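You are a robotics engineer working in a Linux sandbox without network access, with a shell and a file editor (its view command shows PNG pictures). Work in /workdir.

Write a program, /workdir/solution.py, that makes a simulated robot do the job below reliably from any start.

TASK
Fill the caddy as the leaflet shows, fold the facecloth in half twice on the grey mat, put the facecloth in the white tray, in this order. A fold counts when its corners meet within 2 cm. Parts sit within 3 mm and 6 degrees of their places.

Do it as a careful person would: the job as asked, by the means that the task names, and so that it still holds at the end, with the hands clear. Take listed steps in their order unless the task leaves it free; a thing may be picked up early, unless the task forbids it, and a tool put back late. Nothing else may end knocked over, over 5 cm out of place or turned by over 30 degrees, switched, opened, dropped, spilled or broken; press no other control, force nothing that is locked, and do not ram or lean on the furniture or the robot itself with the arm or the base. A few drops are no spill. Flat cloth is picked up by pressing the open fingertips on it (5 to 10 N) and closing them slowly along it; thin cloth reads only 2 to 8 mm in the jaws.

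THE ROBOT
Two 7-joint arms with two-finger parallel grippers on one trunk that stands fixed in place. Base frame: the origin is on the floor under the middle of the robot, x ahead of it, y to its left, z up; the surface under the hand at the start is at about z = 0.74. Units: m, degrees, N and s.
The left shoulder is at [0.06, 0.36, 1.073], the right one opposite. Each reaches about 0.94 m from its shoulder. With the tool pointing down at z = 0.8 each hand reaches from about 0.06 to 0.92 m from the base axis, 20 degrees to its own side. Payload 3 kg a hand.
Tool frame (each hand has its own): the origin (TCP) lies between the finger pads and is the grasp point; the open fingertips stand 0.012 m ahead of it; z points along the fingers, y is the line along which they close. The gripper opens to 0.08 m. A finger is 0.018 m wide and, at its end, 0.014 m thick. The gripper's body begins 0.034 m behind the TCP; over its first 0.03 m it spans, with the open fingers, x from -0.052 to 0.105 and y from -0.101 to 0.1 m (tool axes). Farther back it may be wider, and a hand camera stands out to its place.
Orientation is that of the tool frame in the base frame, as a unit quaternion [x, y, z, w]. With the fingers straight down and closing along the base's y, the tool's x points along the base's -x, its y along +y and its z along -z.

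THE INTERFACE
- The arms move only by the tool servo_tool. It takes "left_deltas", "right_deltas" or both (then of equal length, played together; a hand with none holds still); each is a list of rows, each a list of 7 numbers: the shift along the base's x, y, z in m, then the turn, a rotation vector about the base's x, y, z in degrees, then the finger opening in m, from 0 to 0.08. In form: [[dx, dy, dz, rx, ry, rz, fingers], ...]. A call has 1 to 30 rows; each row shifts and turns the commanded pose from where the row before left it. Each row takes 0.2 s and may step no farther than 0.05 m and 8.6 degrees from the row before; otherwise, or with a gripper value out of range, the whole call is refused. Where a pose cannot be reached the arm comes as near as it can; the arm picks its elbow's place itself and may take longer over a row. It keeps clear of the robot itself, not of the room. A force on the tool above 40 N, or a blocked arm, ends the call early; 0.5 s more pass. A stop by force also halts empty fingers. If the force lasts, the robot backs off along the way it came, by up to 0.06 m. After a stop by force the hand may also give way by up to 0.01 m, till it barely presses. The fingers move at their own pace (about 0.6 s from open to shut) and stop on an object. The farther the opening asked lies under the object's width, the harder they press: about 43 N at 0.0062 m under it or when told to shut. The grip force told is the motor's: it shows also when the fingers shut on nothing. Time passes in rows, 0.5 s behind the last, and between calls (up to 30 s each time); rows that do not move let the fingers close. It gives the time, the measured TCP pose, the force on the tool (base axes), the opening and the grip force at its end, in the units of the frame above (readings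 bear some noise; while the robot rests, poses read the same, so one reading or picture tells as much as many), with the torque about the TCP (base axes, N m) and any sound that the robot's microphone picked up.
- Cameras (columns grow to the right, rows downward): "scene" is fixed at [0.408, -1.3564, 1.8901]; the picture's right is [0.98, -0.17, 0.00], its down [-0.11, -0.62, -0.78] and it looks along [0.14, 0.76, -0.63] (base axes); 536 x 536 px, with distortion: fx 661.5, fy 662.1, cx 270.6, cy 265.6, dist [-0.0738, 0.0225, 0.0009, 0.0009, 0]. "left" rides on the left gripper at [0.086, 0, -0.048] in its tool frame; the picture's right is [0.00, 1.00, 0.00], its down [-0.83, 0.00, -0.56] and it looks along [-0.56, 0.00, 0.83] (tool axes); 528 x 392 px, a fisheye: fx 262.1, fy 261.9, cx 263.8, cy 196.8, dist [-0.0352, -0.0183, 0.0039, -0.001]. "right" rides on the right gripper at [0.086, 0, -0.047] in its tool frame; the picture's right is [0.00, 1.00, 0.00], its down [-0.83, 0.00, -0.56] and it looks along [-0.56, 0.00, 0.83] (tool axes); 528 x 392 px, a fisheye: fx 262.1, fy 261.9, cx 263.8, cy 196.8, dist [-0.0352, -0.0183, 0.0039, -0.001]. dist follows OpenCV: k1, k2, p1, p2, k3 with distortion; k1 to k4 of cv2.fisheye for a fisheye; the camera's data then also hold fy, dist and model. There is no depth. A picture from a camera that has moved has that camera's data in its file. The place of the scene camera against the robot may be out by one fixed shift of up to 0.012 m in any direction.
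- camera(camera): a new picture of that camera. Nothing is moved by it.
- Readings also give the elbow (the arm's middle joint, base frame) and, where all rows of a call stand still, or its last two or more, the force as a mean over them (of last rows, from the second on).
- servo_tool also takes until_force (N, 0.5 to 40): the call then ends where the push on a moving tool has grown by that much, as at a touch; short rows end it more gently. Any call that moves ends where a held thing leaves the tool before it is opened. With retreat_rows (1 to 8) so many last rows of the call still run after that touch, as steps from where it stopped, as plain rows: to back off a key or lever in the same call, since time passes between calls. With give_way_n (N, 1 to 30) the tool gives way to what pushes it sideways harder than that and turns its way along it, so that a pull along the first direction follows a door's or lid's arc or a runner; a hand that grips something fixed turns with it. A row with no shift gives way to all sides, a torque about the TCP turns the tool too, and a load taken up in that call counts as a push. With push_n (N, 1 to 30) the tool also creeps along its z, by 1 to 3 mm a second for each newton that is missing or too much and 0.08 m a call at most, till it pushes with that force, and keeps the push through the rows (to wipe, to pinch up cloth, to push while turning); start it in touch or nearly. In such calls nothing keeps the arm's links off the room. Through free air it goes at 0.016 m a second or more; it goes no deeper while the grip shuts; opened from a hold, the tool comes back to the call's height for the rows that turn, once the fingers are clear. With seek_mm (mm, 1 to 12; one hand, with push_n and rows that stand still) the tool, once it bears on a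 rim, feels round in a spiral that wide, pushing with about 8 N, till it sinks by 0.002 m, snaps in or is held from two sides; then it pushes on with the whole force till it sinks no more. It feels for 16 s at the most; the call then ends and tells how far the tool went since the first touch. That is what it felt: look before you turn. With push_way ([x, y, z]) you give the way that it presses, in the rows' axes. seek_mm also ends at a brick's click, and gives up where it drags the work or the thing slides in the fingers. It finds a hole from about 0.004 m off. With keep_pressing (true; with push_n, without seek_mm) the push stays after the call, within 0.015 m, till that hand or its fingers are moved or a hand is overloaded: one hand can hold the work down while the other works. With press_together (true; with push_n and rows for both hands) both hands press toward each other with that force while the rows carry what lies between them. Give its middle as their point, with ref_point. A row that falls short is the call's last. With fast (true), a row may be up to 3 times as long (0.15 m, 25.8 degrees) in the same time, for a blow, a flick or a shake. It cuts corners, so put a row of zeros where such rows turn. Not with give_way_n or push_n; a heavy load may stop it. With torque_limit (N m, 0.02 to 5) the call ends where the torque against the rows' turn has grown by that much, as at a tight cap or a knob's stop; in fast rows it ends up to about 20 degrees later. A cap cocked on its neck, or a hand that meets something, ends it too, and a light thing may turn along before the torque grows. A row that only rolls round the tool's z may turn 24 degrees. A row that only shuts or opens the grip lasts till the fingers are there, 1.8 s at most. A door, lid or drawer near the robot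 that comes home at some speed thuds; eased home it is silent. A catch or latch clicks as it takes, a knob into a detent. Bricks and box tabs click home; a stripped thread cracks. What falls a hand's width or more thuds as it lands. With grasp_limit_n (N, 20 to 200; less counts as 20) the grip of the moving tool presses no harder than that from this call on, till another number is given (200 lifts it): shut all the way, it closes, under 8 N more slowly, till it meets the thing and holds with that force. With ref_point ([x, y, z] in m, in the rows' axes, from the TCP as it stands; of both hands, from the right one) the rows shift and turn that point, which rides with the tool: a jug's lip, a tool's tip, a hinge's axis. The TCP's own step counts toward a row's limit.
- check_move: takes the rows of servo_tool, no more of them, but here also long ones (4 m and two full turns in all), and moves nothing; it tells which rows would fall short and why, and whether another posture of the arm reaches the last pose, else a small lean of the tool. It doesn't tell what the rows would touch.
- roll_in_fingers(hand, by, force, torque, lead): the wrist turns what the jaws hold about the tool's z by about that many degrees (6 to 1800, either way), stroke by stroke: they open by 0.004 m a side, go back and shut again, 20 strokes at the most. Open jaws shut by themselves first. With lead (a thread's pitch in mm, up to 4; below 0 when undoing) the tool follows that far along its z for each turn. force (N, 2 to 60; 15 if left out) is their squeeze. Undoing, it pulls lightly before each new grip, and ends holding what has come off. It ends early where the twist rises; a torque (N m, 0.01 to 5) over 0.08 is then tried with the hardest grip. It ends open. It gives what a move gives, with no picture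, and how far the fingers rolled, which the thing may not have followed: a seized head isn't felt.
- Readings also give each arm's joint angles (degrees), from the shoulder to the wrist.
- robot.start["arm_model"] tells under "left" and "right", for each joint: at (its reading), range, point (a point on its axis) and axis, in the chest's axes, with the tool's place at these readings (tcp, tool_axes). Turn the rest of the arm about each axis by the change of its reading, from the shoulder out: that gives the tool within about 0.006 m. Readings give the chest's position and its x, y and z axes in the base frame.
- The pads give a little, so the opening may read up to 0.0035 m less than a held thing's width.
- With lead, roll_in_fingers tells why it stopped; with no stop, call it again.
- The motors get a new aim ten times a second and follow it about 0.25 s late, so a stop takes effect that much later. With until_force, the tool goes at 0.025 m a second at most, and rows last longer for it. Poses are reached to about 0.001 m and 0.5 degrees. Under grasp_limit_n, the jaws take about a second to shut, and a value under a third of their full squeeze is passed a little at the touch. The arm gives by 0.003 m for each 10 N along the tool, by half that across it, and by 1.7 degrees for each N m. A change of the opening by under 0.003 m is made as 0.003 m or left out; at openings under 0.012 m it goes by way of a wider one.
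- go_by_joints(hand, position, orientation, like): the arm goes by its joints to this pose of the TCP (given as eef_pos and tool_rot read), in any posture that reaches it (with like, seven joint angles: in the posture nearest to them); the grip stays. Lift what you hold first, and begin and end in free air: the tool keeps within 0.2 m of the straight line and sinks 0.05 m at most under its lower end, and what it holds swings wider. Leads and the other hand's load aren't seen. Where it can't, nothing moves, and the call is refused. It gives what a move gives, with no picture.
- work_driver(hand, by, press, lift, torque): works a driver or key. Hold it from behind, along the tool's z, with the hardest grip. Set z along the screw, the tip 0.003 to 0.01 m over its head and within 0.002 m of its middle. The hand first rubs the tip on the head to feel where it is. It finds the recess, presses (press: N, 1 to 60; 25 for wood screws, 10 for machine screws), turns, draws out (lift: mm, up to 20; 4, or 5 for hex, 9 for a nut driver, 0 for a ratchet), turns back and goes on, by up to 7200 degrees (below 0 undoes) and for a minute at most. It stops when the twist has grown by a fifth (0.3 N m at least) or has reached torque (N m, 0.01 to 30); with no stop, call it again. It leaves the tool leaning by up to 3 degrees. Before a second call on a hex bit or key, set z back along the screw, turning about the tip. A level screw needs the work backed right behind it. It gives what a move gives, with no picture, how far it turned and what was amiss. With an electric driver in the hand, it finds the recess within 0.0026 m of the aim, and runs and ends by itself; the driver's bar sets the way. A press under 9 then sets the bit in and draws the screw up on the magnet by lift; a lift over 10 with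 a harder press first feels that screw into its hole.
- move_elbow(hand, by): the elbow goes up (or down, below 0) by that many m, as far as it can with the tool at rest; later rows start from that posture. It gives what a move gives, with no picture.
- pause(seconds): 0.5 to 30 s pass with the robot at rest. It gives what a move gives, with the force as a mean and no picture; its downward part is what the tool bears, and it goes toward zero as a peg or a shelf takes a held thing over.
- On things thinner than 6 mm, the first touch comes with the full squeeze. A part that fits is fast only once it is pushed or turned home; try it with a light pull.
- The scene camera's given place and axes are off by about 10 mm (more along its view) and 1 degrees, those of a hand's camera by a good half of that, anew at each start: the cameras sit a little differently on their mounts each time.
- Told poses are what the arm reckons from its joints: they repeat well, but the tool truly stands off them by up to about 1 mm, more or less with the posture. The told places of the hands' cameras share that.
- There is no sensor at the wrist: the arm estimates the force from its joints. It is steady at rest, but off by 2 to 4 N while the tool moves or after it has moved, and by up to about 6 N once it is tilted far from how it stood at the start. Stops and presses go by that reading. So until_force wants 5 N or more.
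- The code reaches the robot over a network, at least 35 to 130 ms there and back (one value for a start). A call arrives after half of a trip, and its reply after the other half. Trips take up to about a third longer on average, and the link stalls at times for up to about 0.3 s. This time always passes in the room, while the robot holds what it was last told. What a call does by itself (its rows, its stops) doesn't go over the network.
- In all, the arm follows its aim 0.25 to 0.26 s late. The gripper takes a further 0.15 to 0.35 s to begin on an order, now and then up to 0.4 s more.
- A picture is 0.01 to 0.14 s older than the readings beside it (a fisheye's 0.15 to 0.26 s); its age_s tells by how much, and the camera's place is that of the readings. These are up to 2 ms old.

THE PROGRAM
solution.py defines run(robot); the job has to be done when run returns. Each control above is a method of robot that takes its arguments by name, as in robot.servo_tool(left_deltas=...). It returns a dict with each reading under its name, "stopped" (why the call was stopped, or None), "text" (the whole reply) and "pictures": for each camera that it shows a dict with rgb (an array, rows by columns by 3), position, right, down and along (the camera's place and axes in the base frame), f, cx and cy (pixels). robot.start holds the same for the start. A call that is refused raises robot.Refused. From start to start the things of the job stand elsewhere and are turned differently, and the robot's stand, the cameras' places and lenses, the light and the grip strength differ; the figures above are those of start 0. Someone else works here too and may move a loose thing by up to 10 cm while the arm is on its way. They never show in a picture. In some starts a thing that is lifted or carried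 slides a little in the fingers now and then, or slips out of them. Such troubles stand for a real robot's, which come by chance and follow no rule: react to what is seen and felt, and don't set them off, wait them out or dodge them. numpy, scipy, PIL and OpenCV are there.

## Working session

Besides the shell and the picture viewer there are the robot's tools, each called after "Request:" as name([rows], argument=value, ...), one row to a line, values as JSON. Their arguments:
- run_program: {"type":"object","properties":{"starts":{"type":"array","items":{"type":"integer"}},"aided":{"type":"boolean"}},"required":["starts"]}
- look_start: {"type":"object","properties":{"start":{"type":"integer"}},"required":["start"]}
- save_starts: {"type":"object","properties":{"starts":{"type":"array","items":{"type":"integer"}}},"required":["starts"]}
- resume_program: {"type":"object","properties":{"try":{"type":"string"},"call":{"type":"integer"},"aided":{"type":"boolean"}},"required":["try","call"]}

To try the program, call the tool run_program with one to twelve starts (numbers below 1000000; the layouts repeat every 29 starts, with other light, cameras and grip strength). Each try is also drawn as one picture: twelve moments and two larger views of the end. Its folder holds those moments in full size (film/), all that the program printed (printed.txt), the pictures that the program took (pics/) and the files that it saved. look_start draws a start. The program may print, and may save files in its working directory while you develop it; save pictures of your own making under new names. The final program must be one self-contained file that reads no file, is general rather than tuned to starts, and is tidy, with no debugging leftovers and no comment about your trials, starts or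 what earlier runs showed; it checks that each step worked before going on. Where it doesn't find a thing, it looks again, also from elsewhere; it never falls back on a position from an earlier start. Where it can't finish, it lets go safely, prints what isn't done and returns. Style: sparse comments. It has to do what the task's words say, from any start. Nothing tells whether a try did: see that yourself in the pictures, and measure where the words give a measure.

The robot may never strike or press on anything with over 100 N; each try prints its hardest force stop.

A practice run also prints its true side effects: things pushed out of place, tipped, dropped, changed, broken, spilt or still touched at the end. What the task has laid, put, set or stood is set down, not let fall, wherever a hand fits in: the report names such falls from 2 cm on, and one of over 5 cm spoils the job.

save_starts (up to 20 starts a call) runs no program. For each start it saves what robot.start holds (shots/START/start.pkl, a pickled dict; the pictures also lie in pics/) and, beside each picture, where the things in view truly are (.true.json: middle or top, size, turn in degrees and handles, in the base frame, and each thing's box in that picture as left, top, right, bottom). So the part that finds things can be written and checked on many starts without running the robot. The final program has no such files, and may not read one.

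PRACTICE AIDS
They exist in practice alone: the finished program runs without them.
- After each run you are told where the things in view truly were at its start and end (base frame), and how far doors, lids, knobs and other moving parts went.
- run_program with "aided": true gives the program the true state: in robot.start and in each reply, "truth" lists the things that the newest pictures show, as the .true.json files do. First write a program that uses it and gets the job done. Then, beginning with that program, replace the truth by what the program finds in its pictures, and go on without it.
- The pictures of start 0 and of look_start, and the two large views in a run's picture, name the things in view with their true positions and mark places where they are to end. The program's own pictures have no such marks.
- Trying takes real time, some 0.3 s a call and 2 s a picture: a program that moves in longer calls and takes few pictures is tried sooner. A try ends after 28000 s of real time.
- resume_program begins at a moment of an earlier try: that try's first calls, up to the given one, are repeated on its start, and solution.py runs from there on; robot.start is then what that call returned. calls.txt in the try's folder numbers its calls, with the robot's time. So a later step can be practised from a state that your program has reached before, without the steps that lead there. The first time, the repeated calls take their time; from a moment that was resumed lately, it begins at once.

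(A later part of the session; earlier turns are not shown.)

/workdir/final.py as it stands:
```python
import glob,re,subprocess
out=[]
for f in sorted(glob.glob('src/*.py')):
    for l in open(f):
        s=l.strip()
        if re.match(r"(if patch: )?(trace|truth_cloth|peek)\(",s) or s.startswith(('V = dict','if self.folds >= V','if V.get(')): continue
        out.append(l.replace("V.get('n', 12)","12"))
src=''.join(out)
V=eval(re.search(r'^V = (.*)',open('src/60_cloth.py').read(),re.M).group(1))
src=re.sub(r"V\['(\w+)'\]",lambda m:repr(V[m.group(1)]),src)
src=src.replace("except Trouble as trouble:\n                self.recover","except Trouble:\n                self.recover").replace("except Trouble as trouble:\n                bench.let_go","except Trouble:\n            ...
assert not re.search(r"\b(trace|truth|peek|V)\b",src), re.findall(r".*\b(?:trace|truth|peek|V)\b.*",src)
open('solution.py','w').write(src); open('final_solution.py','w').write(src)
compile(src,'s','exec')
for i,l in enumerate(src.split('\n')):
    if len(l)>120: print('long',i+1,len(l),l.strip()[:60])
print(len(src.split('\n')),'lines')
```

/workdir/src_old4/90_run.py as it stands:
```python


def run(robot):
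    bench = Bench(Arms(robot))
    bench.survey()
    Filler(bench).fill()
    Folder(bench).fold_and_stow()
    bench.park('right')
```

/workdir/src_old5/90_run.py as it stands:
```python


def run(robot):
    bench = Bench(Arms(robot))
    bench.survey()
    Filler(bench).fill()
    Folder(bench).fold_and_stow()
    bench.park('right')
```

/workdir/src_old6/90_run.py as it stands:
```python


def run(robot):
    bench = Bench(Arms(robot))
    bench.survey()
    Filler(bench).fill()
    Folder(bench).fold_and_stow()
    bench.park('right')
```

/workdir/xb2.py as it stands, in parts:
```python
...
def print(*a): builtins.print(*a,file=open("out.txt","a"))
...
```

```bash
cd /workdir && sed -n 880,1220p solution.py
```

```text
        thing.take_pose(seat)
        self.found.add(thing.name)
        return True

    def neighbours_moved(self, view, target):
        """Find anew the loose things near the target that are plainly no longer where they were."""
        moved = False
        for thing in self.others(target.name, 'caddy', 'tray', *self.seated):
            was = thing.p
            if np.linalg.norm(was - target.p) < 0.2 and thing.tilt < 1 and view.shows(thing, self.others(thing.name)):
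                if likeness(thing, [view], was[None], thing.q)[0] < 0.1 and self.locate(thing, [view], was, 0.12, 0.7):
                    moved |= np.linalg.norm(thing.p - was) > 0.008
        return moved

    def find(self, hand, thing):
        """Look from several sides for a thing, however it stands or lies, first near where it last was."""
        self.found.discard(thing.name)
        known = thing.p[0] > 0.3
        centre = thing.middle if known else self.mat.p + (-0.035, 0.3 * SIDE[hand], 0)
        for reach, height in ((0.13, 0.9), (0.3, 1.0)) if known else ((0.38, 1.0),):
            views = self.views_round(hand, centre, height)
            if hand == 'left' and self.track_caddy(views) and thing.sunk and self.is_seated(thing, views):
                return
            if self.locate(thing, views, centre, reach, 0.75):
                return
            others = self.others(thing.name)
            on_table, seat = Thing(thing.name), seat_of(thing.name, self.caddy)
            self.locate(on_table, views, centre, reach)
            self.found.discard(thing.name)
            on_caddy = standing(thing, views, self.caddy.world(grid((-0.115, -0.065), (0.12, 0.07), 0.006, 0.024)),
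                                0.006, others)
            guesses = [Thing(thing.name, seat.p + share * seat.sunk * UP, seat.q) for share in (0.5, 1)]
            anyhow = fallen(thing, views, centre, reach, self.over_table, others, guesses)
            thing.take_pose(max(on_table, on_caddy, anyhow, key=lambda found: found.support - 0.06 * (found is anyhow)))
            if thing.support > 0.55:
                if thing.name == 'block' and thing.tilt > 90:
                    thing.place(thing.middle, thing.q * Rot.from_euler('x', np.pi))
                self.found.add(thing.name)
                return
        thing.take_pose(Thing(thing.name))
        raise Trouble(f'the {thing.name} was not found')


ORDER = ('bottle', 'jar', 'tub', 'block', 'lid', 'brush', 'dropper', 'bowl')
# Where round the aim a part is tried, should it meet the rim of its pocket.
PROBES = [np.zeros(2), *0.001 * heading([60, 180, 300]).T, *0.0015 * heading([0, 90, 180, 270]).T]


class Grasp:
    """A thing in the fingers of a hand."""

    def __init__(self, bench, hand, thing, grip, planned):
        self.bench, self.arms, self.hand, self.thing, self.width = bench, bench.arms, hand, thing, grip[1]
        self.arms.go(hand, opening=0, rest=4, grasp_limit_n=20 if thing.name == 'block' else 40)
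        self.arms.go(hand, rest=3)
        self.opening = self.arms.opening(hand)
        p, q = self.arms.pose(hand)
        closing = q.apply([0, 1, 0])
        thing.p = thing.p + closing * ((p - planned) @ closing)
        self.note()

    def note(self):
        p, q = self.arms.pose(self.hand)
        self.offset, self.turn = q.inv().apply(self.thing.p - p), q.inv() * self.thing.q

    def holds(self):
        opening = self.arms.opening(self.hand)
        return max(self.width - 0.012, self.opening - 0.004, 0.006) < opening < self.width + 0.005

    def move(self, waypoints, **options):
        """Move the hand; raises if the thing is lost. Gives why the move ended early, or None."""
        why = self.arms.move({self.hand: waypoints}, **options)
        p, q = self.arms.pose(self.hand)
        self.thing.p, self.thing.q = p + q.apply(self.offset), q * self.turn
        if not self.holds():
            raise Trouble(f'the {self.thing.name} slipped out')
        return why

    def measure(self, view):
        """See how far to one side of the pads the thing sits."""
        guess, axes = self.thing.copy(), spin(yaw_of(self.hand, view.tool[1]))
        fit(guess, [view], (0.001, 0, 0, 0, 0, 0), (3, 2), self.bench.others(guess.name), axes=axes)
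        if guess.support > 0.6:
            self.thing.take_pose(guess)
            self.note()

    def clear_height(self, p, q):
        """The lowest height at which the hand and its load pass over everything on the way to a pose."""
        (p0, q0), others = self.arms.aim[self.hand], self.bench.others(self.thing.name)
        edges = [self.turn.apply(self.thing.exposed(piece)) + self.offset for piece in self.thing.pieces]
        load = np.vstack([hand_points(self.width), *edges])
        count, way = turning(self.hand, q0, q, 16)
        swept = np.vstack([turn.apply(load) + at(p0 + (p - p0) * k / count, 0) for k, turn in enumerate(way)])
        height = max(p0[2] + 0.015, p[2], TABLE + 0.025 - swept[:, 2].min())
        while gap(swept + height * UP, others).min() < 0.02 and height < 0.96:
            height += 0.01
        return height

    def carry(self, foot, q):
        """Bring the thing's foot to a point, with the hand at an attitude."""
        p, now = foot - q.apply(self.offset), self.arms.aim[self.hand][0]
        height = self.clear_height(p, q)
        why = self.move([(at(now, height), None, None), (at(p, height), q, None)], step=0.025)
        why = why or self.move([(p, None, None)], step=0.015, rest=2)
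        if why:
            raise Trouble(why)

    def line_up(self, foot, yaw):
        thing, (aim, q), p = self.thing, self.arms.aim[self.hand], self.arms.pose(self.hand)[0]
        turn = spin(wrap(yaw - thing.yaw, thing.period) if thing.period else 0)
        self.move([(foot + turn.apply(p - thing.p) + 0.7 * (aim - p), turn * q, None)], step=0.005, rest=1)

    def lower(self, by):
        """Go down till the thing bears on something; gives whether it does."""
        down = self.arms.aim[self.hand][0] - by * UP
        return bool(self.move([(down, None, None)], step=0.002, rest=1, until_force=7))

    def let_go(self):
        self.arms.go(self.hand, opening=self.width + 0.009, rest=4)
        self.arms.shift(self.hand, 0.055 * UP, step=0.012, rest=1)

    def set_down(self, goal, q):
        self.carry(goal.p + 0.02 * UP, q)
        self.lower(0.035)
        self.let_go()
        self.thing.p, self.thing.q = at(self.thing.p, goal.p[2]), spin(self.thing.yaw)


class Filler:
    """Puts the parts into the caddy."""

    def __init__(self, bench):
        self.bench, self.arms, self.grasp = bench, bench.arms, None
        self.failed = []  # poses from which a thing could not be stood up

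    def approach(self, hand, pose, grip, height):
        now = self.arms.aim[hand][0]
        self.arms.travel({hand: [(at(now, max(now[2], CRUISE)), None, None),
                                 (at(pose.p, CRUISE), pose.q, grip[1] + 0.024)]})
        self.arms.travel({hand: [(at(pose.p, height), None, None)]}, step=0.02, rest=2)

    def close(self, hand, thing, grip, p):
        self.grasp = Grasp(self.bench, hand, thing, grip, p)
        if not self.grasp.holds():
            raise Trouble(f'the {thing.name} was missed')

    def take(self, hand, thing, goal):
        """Grip a standing thing; gives the hand's attitude for standing it at the goal."""
        arms, bench = self.arms, self.bench
        grip, pose, put, _ = plan_transfer(hand, thing, [goal], bench.others(thing.name), bench.back_edge())
        planned, hover = thing.copy(), thing.p[2] + thing.height + 0.028
        self.approach(hand, pose, grip, hover)
        view = arms.look(hand)
        if not bench.is_there(thing, view) or np.linalg.norm(thing.p - planned.p) > 0.012:
            raise Trouble(f'the {thing.name} has moved')
        if bench.neighbours_moved(view, thing):
            return self.take(hand, thing, goal)
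        turn = spin(wrap(thing.yaw - planned.yaw, thing.period) if thing.period else 0)
        p = thing.p + turn.apply(pose.p - planned.p)
        arms.travel({hand: [(at(p, hover), turn * pose.q, None)]})
        arms.travel({hand: [(p, None, None)]}, step=0.005, rest=1, until_force=9)
        self.close(hand, thing, grip, p)
        return put.q

    def free_spots(self, hand, thing, tilt=0):
        """The thing as it would rest, at a tilt, at the roomiest places on the table."""
        bench = self.bench
        places = grid((bench.mat.p[0] - 0.13, -0.55), (0.8, 0.62), 0.04)
        places[:, 2] += PLY * bench.over_cloth(places)
        room = gap(places + 0.01 * UP, bench.others(thing.name)).clip(None, 0.14)
        on_hem = ~bench.over_cloth(places) & (abs(places - bench.mat.p)[:, :2] < 0.22).all(1)
        merit = room - 0.1 * np.linalg.norm(places - thing.p, axis=1) - on_hem - (places[:, 1] * SIDE[hand] < -0.05)
        merit -= 0.06 * bench.over_cloth(places)
        lean = Rot.from_euler('x', tilt, degrees=True)
        rise = -lean.apply(thing.corners)[:, 2].min() if tilt else 0
        return [Thing(thing.name, p + rise * UP, spin(yaw) * lean) for p in places[np.argsort(-merit)[:9:3]]
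                for yaw in (range(0, 360, 60) if tilt else (0, 45) if thing.period else (0,))]

    def stand_up(self, hand, thing):
        """Pick up a thing that leans, lies or rests on another; stand it on the table, or else lay it there."""
        bench = self.bench
        for tilt in (0, 55 if thing.name == 'lid' else 90):
            grip, pose, put, goal = plan_transfer(hand, thing, self.free_spots(hand, thing, tilt),
                                                  bench.others(thing.name), bench.back_edge(), self.failed)
            if min(pose.room, put.room) > -0.003 and min(pose.merit, put.merit) > -0.2:
                break
        else:
            raise Trouble(f'there is no room to take the {thing.name}')
        self.failed.append(pose)
        self.approach(hand, pose, grip, pose.p[2] + 0.04)
        self.arms.go(hand, pose.p, step=0.004, rest=1, until_force=7)
        self.close(hand, thing, grip, pose.p)
        self.grasp.set_down(goal, put.q)
        self.failed.clear()
        bench.found.discard(thing.name)

    def seat(self, thing, q):
        """Bring the held thing into its place in the caddy and let go."""
        bench, grasp = self.bench, self.grasp
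        aimed = seat_of(thing.name, bench.caddy)
        depth = aimed.sunk
        grasp.carry(aimed.p + (depth + 0.018) * UP, q)
        view = self.arms.look('left')
        grasp.measure(view)
        if not bench.track_caddy([view]) or np.linalg.norm(seat_of(thing.name, bench.caddy).p - aimed.p) > 0.008:
            raise Trouble('the caddy has moved')
        goal = seat_of(thing.name, bench.caddy)
        for attempt, offset in enumerate(PROBES):
            grasp.line_up(goal.p + (*offset, depth + (0.004 if attempt else 0.012)), goal.yaw)
            grasp.lower(thing.p[2] - goal.p[2] + 0.003)
            if 0.002 < thing.p[2] - goal.p[2] < depth + 0.002 and grasp.width > 0.02 and attempt % 4 == 0:
                grasp.move([(None, None, None)], rest=1, push_n=8, seek_mm=4, push_way=[0, 0, -1])
            rise = thing.p[2] - goal.p[2]
            if rise < 0.002:
                if thing.name == 'jar':
                    self.draw_near()
                grasp.let_go()
                return
            if rise > depth + 0.003 or (attempt and rise < depth - 0.003):
                break
            grasp.move([(self.arms.aim['left'][0] + (depth + 0.004 - rise) * UP, None, None)], step=0.004)
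        raise Trouble(f'the {thing.name} does not go into its place')

    def draw_near(self):
        """Slide the caddy closer by the seated jar, if the brush's pocket is out of an upright hand's reach."""
        bench = self.bench
        short = -spare_reach('left', seat_of('brush', bench.caddy).p + 0.026 * UP, attitude())
        if short > 0.005:
            room = gap(np.vstack([thing.points() for thing in bench.others('caddy', 'jar', *bench.seated)]),
                       [bench.caddy]).min()
            by = np.array([-min(short + 0.012, room - 0.004, 0.04), 0, 0]).clip(None, 0)
            self.grasp.move([(self.arms.aim['left'][0] + by, None, None)], step=0.004, rest=1)
            bench.caddy.p = bench.caddy.p + by

    def recover(self, hand, thing):
        """After trouble: stand a held thing on the table, get clear, and take nothing about it for granted."""
        grasp, bench = self.grasp, self.bench
        if grasp and grasp.holds():
            try:
                grasp.move([(self.arms.aim[hand][0] + 0.03 * UP, None, None)], step=0.01, rest=1)
                if hand == 'left':
                    bench.track_caddy([self.arms.look(hand)])
                upright = Rot.from_rotvec(np.cross(thing.q.apply(UP), UP)) * self.arms.aim[hand][1]
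                grasp.set_down(self.free_spots(hand, thing)[0], upright)
            except Trouble:
                self.arms.go(hand, at(self.arms.aim[hand][0], TABLE + 0.02), step=0.004, until_force=7)
        if self.arms.asked[hand] == 0:
            self.arms.go(hand, opening=grasp.width + 0.009, rest=4)
        bench.found.discard(thing.name)

    def work(self, hand, thing, done, step):
        """Repeat a step on a thing until it is done, finding the thing and standing it up as needed."""
        for _ in range(24):
            known = thing.name in self.bench.found
            if known and done(thing):
                return
            self.grasp = None
            if self.arms.is_twisted(hand):
                self.bench.park(hand)
            try:
                if not known:
                    self.bench.find(hand, thing)
                elif thing.tilt > 1 or thing.p[2] > TABLE + PLY + 0.001:
                    self.stand_up(hand, thing)
                else:
                    step(thing)
            except Trouble:
                self.recover(hand, thing)
        raise Trouble(f'the {thing.name} could not be put in its place')

    def put_in(self, thing):
        bench = self.bench
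        self.seat(thing, self.take('left', thing, seat_of(thing.name, bench.caddy)))
        views = [self.arms.look('left')]
        thing.take_pose(seat_of(thing.name, bench.caddy))
        if not (bench.track_caddy(views) and bench.is_seated(thing, views)):
            raise Trouble(f'the {thing.name} is not seen in its place')

    def pass_on(self, thing):
        """Set a thing down on the cloth, where both hands reach."""
        x, y, _ = self.bench.mat.p
        goal = Thing(thing.name, (x - 0.05, np.clip(0, y - 0.06, y + 0.07), TABLE + PLY))
        q = self.take('right', thing, goal)
        self.grasp.set_down(goal, q)

    def fill(self):
        bench = self.bench
        for name in ORDER:
            thing = bench.things[name]
            if name == 'lid':
                bench.park('left')
                self.work('right', thing, lambda lid: spare_reach('left', lid.p + 0.03 * UP, attitude()) > 0,
                          self.pass_on)
                bench.park('right')
            self.work('left', thing, lambda part: part.sunk > 0, self.put_in)
            bench.seated.append(name)


class Patch:
    """The outline of the cloth from above: its corners near left, near right, far right and far left."""

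    def __init__(self, corners):
        self.corners = np.array(corners, float)
        near_left, near_right, far_right, far_left = self.corners
        self.middle = self.corners.mean(0)
        self.ends = {'left': (near_left + far_left) / 2, 'right': (near_right + far_right) / 2}
        ahead, across = (far_left + far_right - near_left - near_right) / 2, self.ends['left'] - self.ends['right']
        self.size = np.linalg.norm([ahead, across], axis=1)
        self.yaw = bearing(ahead + across[::-1] * [1, -1])
        self.ahead, self.left = heading(self.yaw), heading(self.yaw + 90)
        self.sides = np.linalg.norm(self.corners - np.roll(self.corners, 1, axis=0), axis=1)


def cloth_seen(view, points, z):
    """For points on a level: how surely a view shows cloth there, and whether it shows them at all."""
    uv = view.project(np.concatenate([points, np.full(points.shape[:-1] + (1,), z)], -1))
    return sample(view.share['cloth'] + view.share['violet'], uv), sample(view.clear, uv, cv2.INTER_NEAREST) > 0


def rough_patch(views, centre, z):
    """The box round the largest stretch of cloth near a point, or None."""
    steps = np.arange(-0.32, 0.32, 0.004)
    points = np.stack(np.meshgrid(steps, steps), -1) + centre[:2]
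    shares, seen = np.array([cloth_seen(view, points, z) for view in views]).swapaxes(0, 1)
    mask = ((shares * seen).sum(0) > 0.5 * seen.sum(0)).astype(np.uint8)
    count, labels, stats, _ = cv2.connectedComponentsWithStats(cv2.morphologyEx(mask, cv2.MORPH_OPEN, np.ones((5, 5))))
    if count < 2 or stats[1:, -1].max() < 500:
        return None
    middle, size, turn = cv2.minAreaRect(points[labels == 1 + stats[1:, -1].argmax()].astype(np.float32))
    corners = cv2.boxPoints((middle, size, turn))
    return Patch(corners[np.argsort((bearing((corners - middle).T) - 90) % 360)])


def corner_seen(view, guess, outward, z):
    """The tip of the cloth's outline near a point, or None if the view doesn't show one there."""
    steps = np.arange(-0.022, 0.022, 0.0005)
    for _ in range(3):
        points = np.stack(np.meshgrid(steps, steps), -1) + guess
        share, seen = cloth_seen(view, points, z)
        cloth = points[cv2.morphologyEx((share > 0.5).astype(np.uint8), cv2.MORPH_OPEN, np.ones((3, 3))) > 0]
        if len(cloth) < 250:
```

```bash
cd /workdir && sed -n 1220,1540p solution.py
```

```text
        if len(cloth) < 250:
            guess = guess - 0.015 * outward
            continue
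        guess, before = cloth[np.argsort(cloth @ outward)[-200:]].mean(0) + 0.0035 * outward, guess
        if np.linalg.norm(guess - before) < 0.008:
            return guess if seen.mean() > 0.95 else None
    return None


def traced_patch(patch, views, z):
    """The outline with each corner where the nearest of the views shows it, and how many corners were seen."""
    corners, count = patch.corners.copy(), 0
    for k, guess in enumerate(patch.corners):
        for view in sorted(views, key=lambda view: np.linalg.norm(view.tool[0][:2] - guess)):
            tip = corner_seen(view, guess, heading(patch.yaw + 135 + 90 * k), z)
            if tip is not None:
                corners[k], count = tip, count + 1
                break
    return Patch(corners), count


# By the number of folds: the size of the cloth's outline and the height of its corners.
CLOTH = {0: ((0.284, 0.301), 0.744), 1: ((0.148, 0.303), 0.748), 2: ((0.15, 0.16), 0.754)}
PRESS = {'push_way': [0, 0, -1]}
# The flap of the second fold is let down this far short of the corners and to one side of them; it then falls on them.
FLAP = (0.0245, -0.004)
# Held off its middle, the folded cloth hangs askew by this many degrees.
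SKEW = 9


def level(yaw, lean):
    """The right hand with its fingers closing along a bearing, leaning back from it."""
    return leaning(attitude(yaw + 90), -heading(yaw), lean)


class Folder:
    """Folds the facecloth and lays it in the tray."""

    def __init__(self, bench):
        self.bench, self.arms, self.mat = bench, bench.arms, bench.mat.p[:2]
        self.brink = self.mat[0] - 0.185
        self.centre, self.folds, self.misses = self.mat, 0, 0
        self.hem = 180  # the bearing of the side that the first fold leaves open

    def outline(self):
        """Look down on the cloth, from more sides if need be, and tell from its size how often it is folded."""
        views = []
        for yaw in (0, 60, -60, 0):
            height, back = (0.93, 0.01) if self.folds == 2 and len(views) != 1 else (1.0, 0.066)
            views.append(self.bench.view_from('right', at(self.centre - heading(yaw) * back, height), yaw))
            rough = rough_patch(views, self.centre, 0.747)
            if not rough:
                continue
            self.centre = rough.middle
            self.folds = min(CLOTH, key=lambda folds: abs(np.log(rough.size.prod() / np.prod(CLOTH[folds][0]))))
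            size, z = CLOTH[self.folds]
            patch, count = traced_patch(rough, views, z)
            if count == 4:
                if abs(np.sort(patch.sides) - np.repeat(size, 2)).max() > 0.03:
                    raise Trouble('the facecloth does not lie neatly')
                self.hem += wrap(patch.yaw + 90 * patch.size.argmin() - self.hem, 180 if self.folds == 1 else 90)
                return patch
        raise Trouble('the facecloth was not found')

    def look_again(self, patch):
        """The outline as both hands see it from close by; raises if the cloth has been moved."""
        near, _ = traced_patch(patch, [self.arms.look(hand) for hand in HANDS], CLOTH[self.folds][1])
        if not any(0 < shift < 0.012 for shift in np.linalg.norm(near.corners - patch.corners, axis=1)):
            raise Trouble('the facecloth has moved')
        return near

    def hover(self, poses, opening):
        arms = self.arms
        arms.travel({hand: [(at(arms.aim[hand][0], max(arms.aim[hand][0][2], CRUISE)), None, None),
                            (at(p, CRUISE), q, opening), (p, None, None)] for hand, (p, q) in poses.items()},
                    rest=2, grasp_limit_n=200)

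    def press(self, places, force):
        """Set the open fingertips on the cloth."""
        z = 0.766 + PLY * self.folds
        self.arms.travel({hand: [(at(p, z + 0.02), None, None)] for hand, p in places.items()})
        self.arms.travel({hand: [(at(p, z), None, None)] for hand, p in places.items()}, step=0.01)
        self.arms.move(dict.fromkeys(places, [(None, None, None)] * 10), push_n=force, **PRESS)

    def pinch(self, places):
        """Press on the cloth and gather it between the fingers of both hands; if one misses, spread it out again."""
        arms = self.arms
        self.press(places, 9)
        closing = [(None, None, opening) for opening in np.linspace(0.055, 0, 11)[1:]]
        arms.move(dict.fromkeys(HANDS, closing), rest=3, push_n=9, **PRESS)
        arms.move(dict.fromkeys(HANDS, [(None, None, 0)]), rest=2)
        if min(arms.opening(hand) for hand in HANDS) < 0.002:
            spreading = [(None, None, opening) for opening in np.linspace(0.025, 0.059, 9)]
            arms.move(dict.fromkeys(HANDS, [(None, None, 0)] * 4), push_n=10, **PRESS)
            arms.move(dict.fromkeys(HANDS, spreading), rest=3, push_n=10, **PRESS)
            arms.move({hand: [(arms.aim[hand][0] + 0.07 * UP, None, None)] for hand in HANDS}, step=0.015)
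            raise Trouble('the facecloth was missed')

    def drag(self, hand, start, end, yaw, turn, opening=0.07):
        """Press the fingertips on the cloth, turn it and draw it along."""
        arms, q = self.arms, attitude(yaw + turn)
        self.hover({hand: (at(start, 0.85), attitude(yaw))}, opening)
        self.press({hand: start}, 8)
        way = [(None, q, None)] * bool(self.folds) + [(at(end, arms.aim[hand][0][2]), q, None)]
        arms.move({hand: way}, step=0.005, push_n=8, **PRESS)
        arms.shift(hand, 0.07 * UP, step=0.015)

    def is_crowded(self, patch):
        """Whether the sides of the flat cloth are too near other things, or too far off, for both hands."""
        others = self.bench.others()
        sides = np.vstack([np.linspace(*patch.corners[pair], 20) for pair in ([0, 3], [1, 2])])
        hands = [attitude(patch.yaw + 90 * SIDE[hand]).apply(hand_points(0.055))
                 + at(patch.ends[hand] - SIDE[hand] * 0.018 * patch.left, 0.755) for hand in HANDS]
        return (gap(np.c_[sides, np.full(len(sides), 0.745)], others).min() < 0.005
                or gap(np.vstack(hands), others).min() < 0.012
                or min(spare_reach(hand, at(patch.ends[hand], 0.755), attitude()) for hand in HANDS) < 0.01)

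    def arrange(self, patch):
        """Give the flat cloth room, or draw a ruck out of one of its sides; gives whether there was any need."""
        middle = self.mat + (0, -0.005)
        if self.is_crowded(patch) and (np.linalg.norm(patch.middle - middle) > 0.012 or abs(patch.yaw) > 4):
            self.centre = middle
            self.drag('right', patch.middle, self.centre, patch.yaw, -patch.yaw)
            return True
        for hand, corner, side in zip(HANDS, patch.corners, patch.sides[::2]):
            missing = CLOTH[0][0][0] - side
            if missing > 0.005:
                start = corner + 0.045 * patch.ahead - 0.025 * SIDE[hand] * patch.left
                self.bench.park('right' if hand == 'left' else 'left')
                self.drag(hand, start, start - (missing + 0.004) * patch.ahead, patch.yaw + 90 * SIDE[hand], 0, 0.02)
                return True
        return False

    def first_fold(self, patch):
        """Lift the cloth by the middles of its sides, so that it hangs in two, and lay it down away from the robot."""
        arms = self.arms

        def grips(patch):
            return {hand: patch.ends[hand] - SIDE[hand] * 0.018 * patch.left - 0.002 * patch.ahead for hand in HANDS}

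        for hand in HANDS[::-1]:
            p = grips(patch)[hand] + 0.04 * SIDE[hand] * patch.left
            self.hover({hand: (at(p, 0.9), attitude(patch.yaw + 90 * SIDE[hand]))}, 0.055)
        self.hover({hand: (at(p, 0.82), None) for hand, p in grips(patch).items()}, 0.055)
        places = grips(self.look_again(patch))
        self.pinch(places)
        arms.travel({hand: [(at(p - SIDE[hand] * 0.003 * patch.left, 0.92), None, None)] for hand, p in places.items()},
                    step=0.012)
        half = np.linalg.norm(places['left'] - places['right']) / 2 - 0.003
        # The way down is shallow at first, so that the hems trail and don't tuck under.
        path = (-0.185, 0.915), (-0.18, 0.893), (-0.11, 0.866), (-0.005, 0.772)
        ways = {hand: [(at(self.mat + (x, SIDE[hand] * half), z), attitude(90 * SIDE[hand]), None) for x, z in path]
                for hand in HANDS}
        arms.travel({hand: way[:1] for hand, way in ways.items()}, step=0.015, rest=3)
        arms.travel({hand: way[1:] for hand, way in ways.items()}, step=0.012, rest=2)
        arms.move(dict.fromkeys(HANDS, [(None, None, 0.035)]), rest=2)
        arms.move({hand: [(arms.aim[hand][0] + (0.02, 0, 0.06), None, None)] for hand in HANDS}, step=0.015)
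        self.centre, self.folds, self.hem = self.mat + (-0.05, 0), 1, 180

    def slide_out(self, patch, hem, y, overhang):
        """Turn the folded cloth and slide it till its near end overhangs the table's edge; gives its outline there."""
        length = patch.size[round((self.hem + 90 - patch.yaw) / 90) % 2]
        end = np.array([self.brink - overhang - min(0.005 * self.misses, 0.01) + length / 2, y])
        for _ in range(5):
            turn, off = wrap(hem - self.hem), patch.corners[2:].mean(0) - end - (length / 2, 0)
            if abs(turn) < 5 and -0.007 < off[0] < 0.005 and abs(off[1]) < 0.03:
                return patch
            # The cloth lags a little behind the fingers.
            lead = 0.035 * (end - patch.middle) - (0.003, 0)
            self.drag('right', patch.middle, end + lead, -turn / 2, turn + np.clip(0.2 * turn, -3, 3))
            self.centre, self.hem = end, self.hem + turn
            patch = self.outline()
        raise Trouble("the facecloth could not be slid to the table's edge")

    def clamp(self, p, lean):
        """Take all layers of the overhang by their faces; bend them up before squeezing, so that they don't shear."""
        arms, before = self.arms, p - (0.045, 0, 0)
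        way_in = [(at(p, 0.95), level(0, 0), 0.08), (at(before, 0.9), level(0, 80), None), (before, None, None)]
        arms.travel({'right': way_in})
        arms.travel({'right': [(p, None, None)]}, step=0.015)
        arms.move({'right': [(None, None, opening) for opening in np.linspace(0.07, 0.03, 6)]}, rest=1)
        bend = []
        for angle in np.arange(17, 91 - lean, 7):
            cos, sin = heading(angle)
            by = 0.04 * (np.radians(angle) - sin) + 0.016 * (1 - cos), 0, 0.04 * (1 - cos) + 0.012 * sin
            bend.append((p + by, level(0, 90 - angle), None))
        arms.travel({'right': bend}, rest=1)
        arms.go('right', opening=0, rest=4)
        if arms.opening('right') < 0.0033 * self.folds or (bend and self.layer_left(p)):
            self.misses += 1
            arms.move({'right': [(None, None, 0.03), *bend[::-1], (p, level(0, 80), 0.08)]}, step=0.015, rest=3)
            arms.move({'right': [(before, None, None), *way_in[1::-1]]}, step=0.02)
            raise Trouble('not all layers of the facecloth were caught')
        self.misses = 0

    def layer_left(self, p):
        """Whether a layer still lies over the table's edge, beside the hand that has bent the others up."""
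        points = np.linspace((self.brink - 0.008, p[1] - 0.04), (self.brink - 0.008, p[1] - 0.015), 8)
        share, seen = cloth_seen(self.arms.look('right'), points, TABLE)
        return (share * seen).mean() > 0.3

    def second_fold(self, patch):
        """Turn the strip so that one end overhangs the table's edge, and bring that end over onto the other."""
        arms = self.arms
        places = np.linspace(self.mat[1], self.mat[1] - 0.095, 20).clip(-0.12)
        spare = [spare_reach('right', np.array([self.brink + 0.262, y + 0.02, 0.8]), attitude()) for y in places]
        patch = self.slide_out(patch, 90, places[np.argmax(np.minimum(spare, 0.01))], 0.035)
        near, far = patch.corners[[0, 3]]
        start, along = np.array([self.brink - 0.016, patch.corners[:2, 1].mean() + 0.02]), unit(far - near)
        aside = np.array([-along[1], along[0]])
        end = far - ((start - near) @ along + FLAP[0]) * along + ((start - near) @ aside + FLAP[1]) * aside

        def within_reach(p, lean):
            leans = (more for more in np.arange(lean, 25) if spare_reach('right', p, level(0, more)) > 0.006)
            return p, level(patch.yaw * (80 - lean) / 40, next(leans, max(lean, 25))), None

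        def turning_over(angle):
            p = start + (end - start) * (1 - np.cos(angle)) / 2
            return within_reach(at(p, 0.75 + 0.024 * angle / np.pi + 0.1 * np.sin(angle)), 80 * max(1 - angle / 2.3, 0))

        self.clamp(at(start, 0.747), 80)
        arms.travel({'right': [turning_over(angle) for angle in np.radians([*range(15, 151, 15), 162, 172, 180])]},
                    step=0.02, rest=2)
        arms.go('right', opening=0.035, rest=3)
        arms.move({'right': [within_reach(at(end + 0.03 * along, 0.814), 0)]}, step=0.012)
        self.centre, self.folds = patch.middle + 0.075 * patch.ahead, 2

    def laying(self, patch, grip):
        """The poses that lay the hanging cloth down square in the middle of the tray, its spine first."""
        tray = self.bench.tray
        outward = bearing(tray.p - shoulder('right'))
        yaw = outward + wrap(tray.yaw - patch.yaw + SKEW - outward, 90)
        flat = tray.p[:2] + spin(yaw - SKEW).apply(at(grip[:2] - patch.middle, 0))[:2]
        length = patch.corners[:, 0].max() - grip[0]
        first = at(flat + (length - 0.036) * heading(yaw), 0.764 + length)
        poses = []
        for p in np.linspace(first, at(flat + 0.006 * heading(yaw), 0.785), 9):
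            lean = next((lean for lean in range(45, 30, -1) if p[2] + heading(lean) @ (0.034, -0.102) > 0.772), 30)
            q = level(yaw, lean)
            poses.append((p - at(heading(outward), 0) * max(0, 0.005 - spare_reach('right', p, q)), q, None))
        return poses, yaw

    def into_tray(self, patch):
        """Slide the open end over the table's edge, take it there and lay the cloth in the tray."""
        arms, bench, tray = self.arms, self.bench, self.bench.tray
        bench.track_tray([bench.view_from('right', at(tray.p + (-0.06, 0.03, 0), 0.95))])
        # Well to the left of the shoulder, the wrist can tilt all the way without flipping over.
        patch = self.slide_out(patch, -90, -0.04, 0.045)
        near = patch.corners[:2].mean(0)
        grip = np.array([min(self.brink - 0.016, near[0] + 0.03), near[1] - 0.03, 0.75])
        self.clamp(grip, 10)
        high = self.laying(patch, grip)[0][0][0][2] + 0.055
        way_up = [(grip + (0.035, 0, 0.07), None, None), (at(grip + (0.08, 0, 0), high), level(0, 0), None)]
        arms.travel({'right': way_up}, step=0.012, rest=2)
        for _ in range(3):
            (poses, yaw), planned = self.laying(patch, grip), tray.copy()
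            over = at(tray.p[:2] - 0.06 * heading(yaw), high)
            arms.travel({'right': [(over, level(yaw, 10), None)]}, step=0.02, rest=2)
            bench.track_tray([arms.look('right')])
            if np.linalg.norm(tray.p - planned.p) < 0.02:
                break
        if arms.opening('right') < 0.006:
            raise Trouble('the facecloth slipped')
        poses, yaw = self.laying(patch, grip)
        arms.travel({'right': [(at(poses[0][0], high), poses[0][1], None)]}, step=0.02, rest=3)
        arms.travel({'right': poses}, step=0.01, rest=1)
        arms.move({'right': [(None, None, opening) for opening in np.linspace(0.02, 0.04, 4)]}, rest=2)
        arms.shift('right', -0.06 * arms.aim['right'][1].apply(UP), step=0.01)
        arms.go('right', at(arms.aim['right'][0], 0.93), level(yaw, 0))
        self.centre = tray.p[:2]

    def is_in_tray(self):
        tray = self.bench.tray
        if np.linalg.norm(self.centre - tray.p[:2]) > 0.05:
            return False
        views = [self.bench.view_from('right', at(tray.p[:2] - 0.02 * heading(yaw), 0.93), yaw) for yaw in (0, 50)]
        patch = rough_patch(views, tray.p, 0.755)
        self.bench.track_tray(views)
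        if patch and patch.size.max() > 0.18:
            raise Trouble('the facecloth does not lie neatly')
        return bool(patch) and np.linalg.norm(patch.middle - tray.p[:2]) < 0.03

    def fold_and_stow(self):
        bench = self.bench
        for attempt in range(12):
            bench.park('left')
            if self.arms.is_twisted('right'):
                bench.park('right')
            if self.is_in_tray():
                return
            patch = self.outline()
            try:
                if self.folds or attempt > 4 or not self.arrange(patch):
                    (self.first_fold, self.second_fold, self.into_tray)[self.folds](patch)
            except Trouble:
                bench.let_go()
        raise Trouble('the facecloth could not be taken')


def run(robot):
    bench, folder = Bench(Arms(robot)), None
    try:
        bench.survey()
        Filler(bench).fill()
        folder = Folder(bench)
        folder.fold_and_stow()
    except Trouble as trouble:
        undone = [f'the {name} is not in the caddy' for name in ORDER if name not in bench.seated]
        undone += ['the facecloth is not folded twice'] * (not folder or folder.folds < 2)
        print(f'Stopped, as {trouble}. Not done:', '; '.join([*undone, 'the facecloth is not neatly in the tray']) + '.')
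    with contextlib.suppress(Trouble):
        bench.let_go()
        for hand in HANDS:
            bench.park(hand)
```

```bash
cd /workdir && python3 - <<'E'
p='src/90_run.py'
s=open(p).read()
old="""        print(f'Stopped, as {trouble}. Not done:', '; '.join([*undone, 'the facecloth is not neatly in the tray']) + '.')
"""
new="""        undone.append('the facecloth is not neatly in the tray')
        print(f'Stopped, as {trouble}. Not done:', '; '.join(undone) + '.')
"""
assert old in s
open(p,'w').write(s.replace(old,new))
E
python3 final.py; cp solution.py good_099.py
```

```text
1535 lines
```

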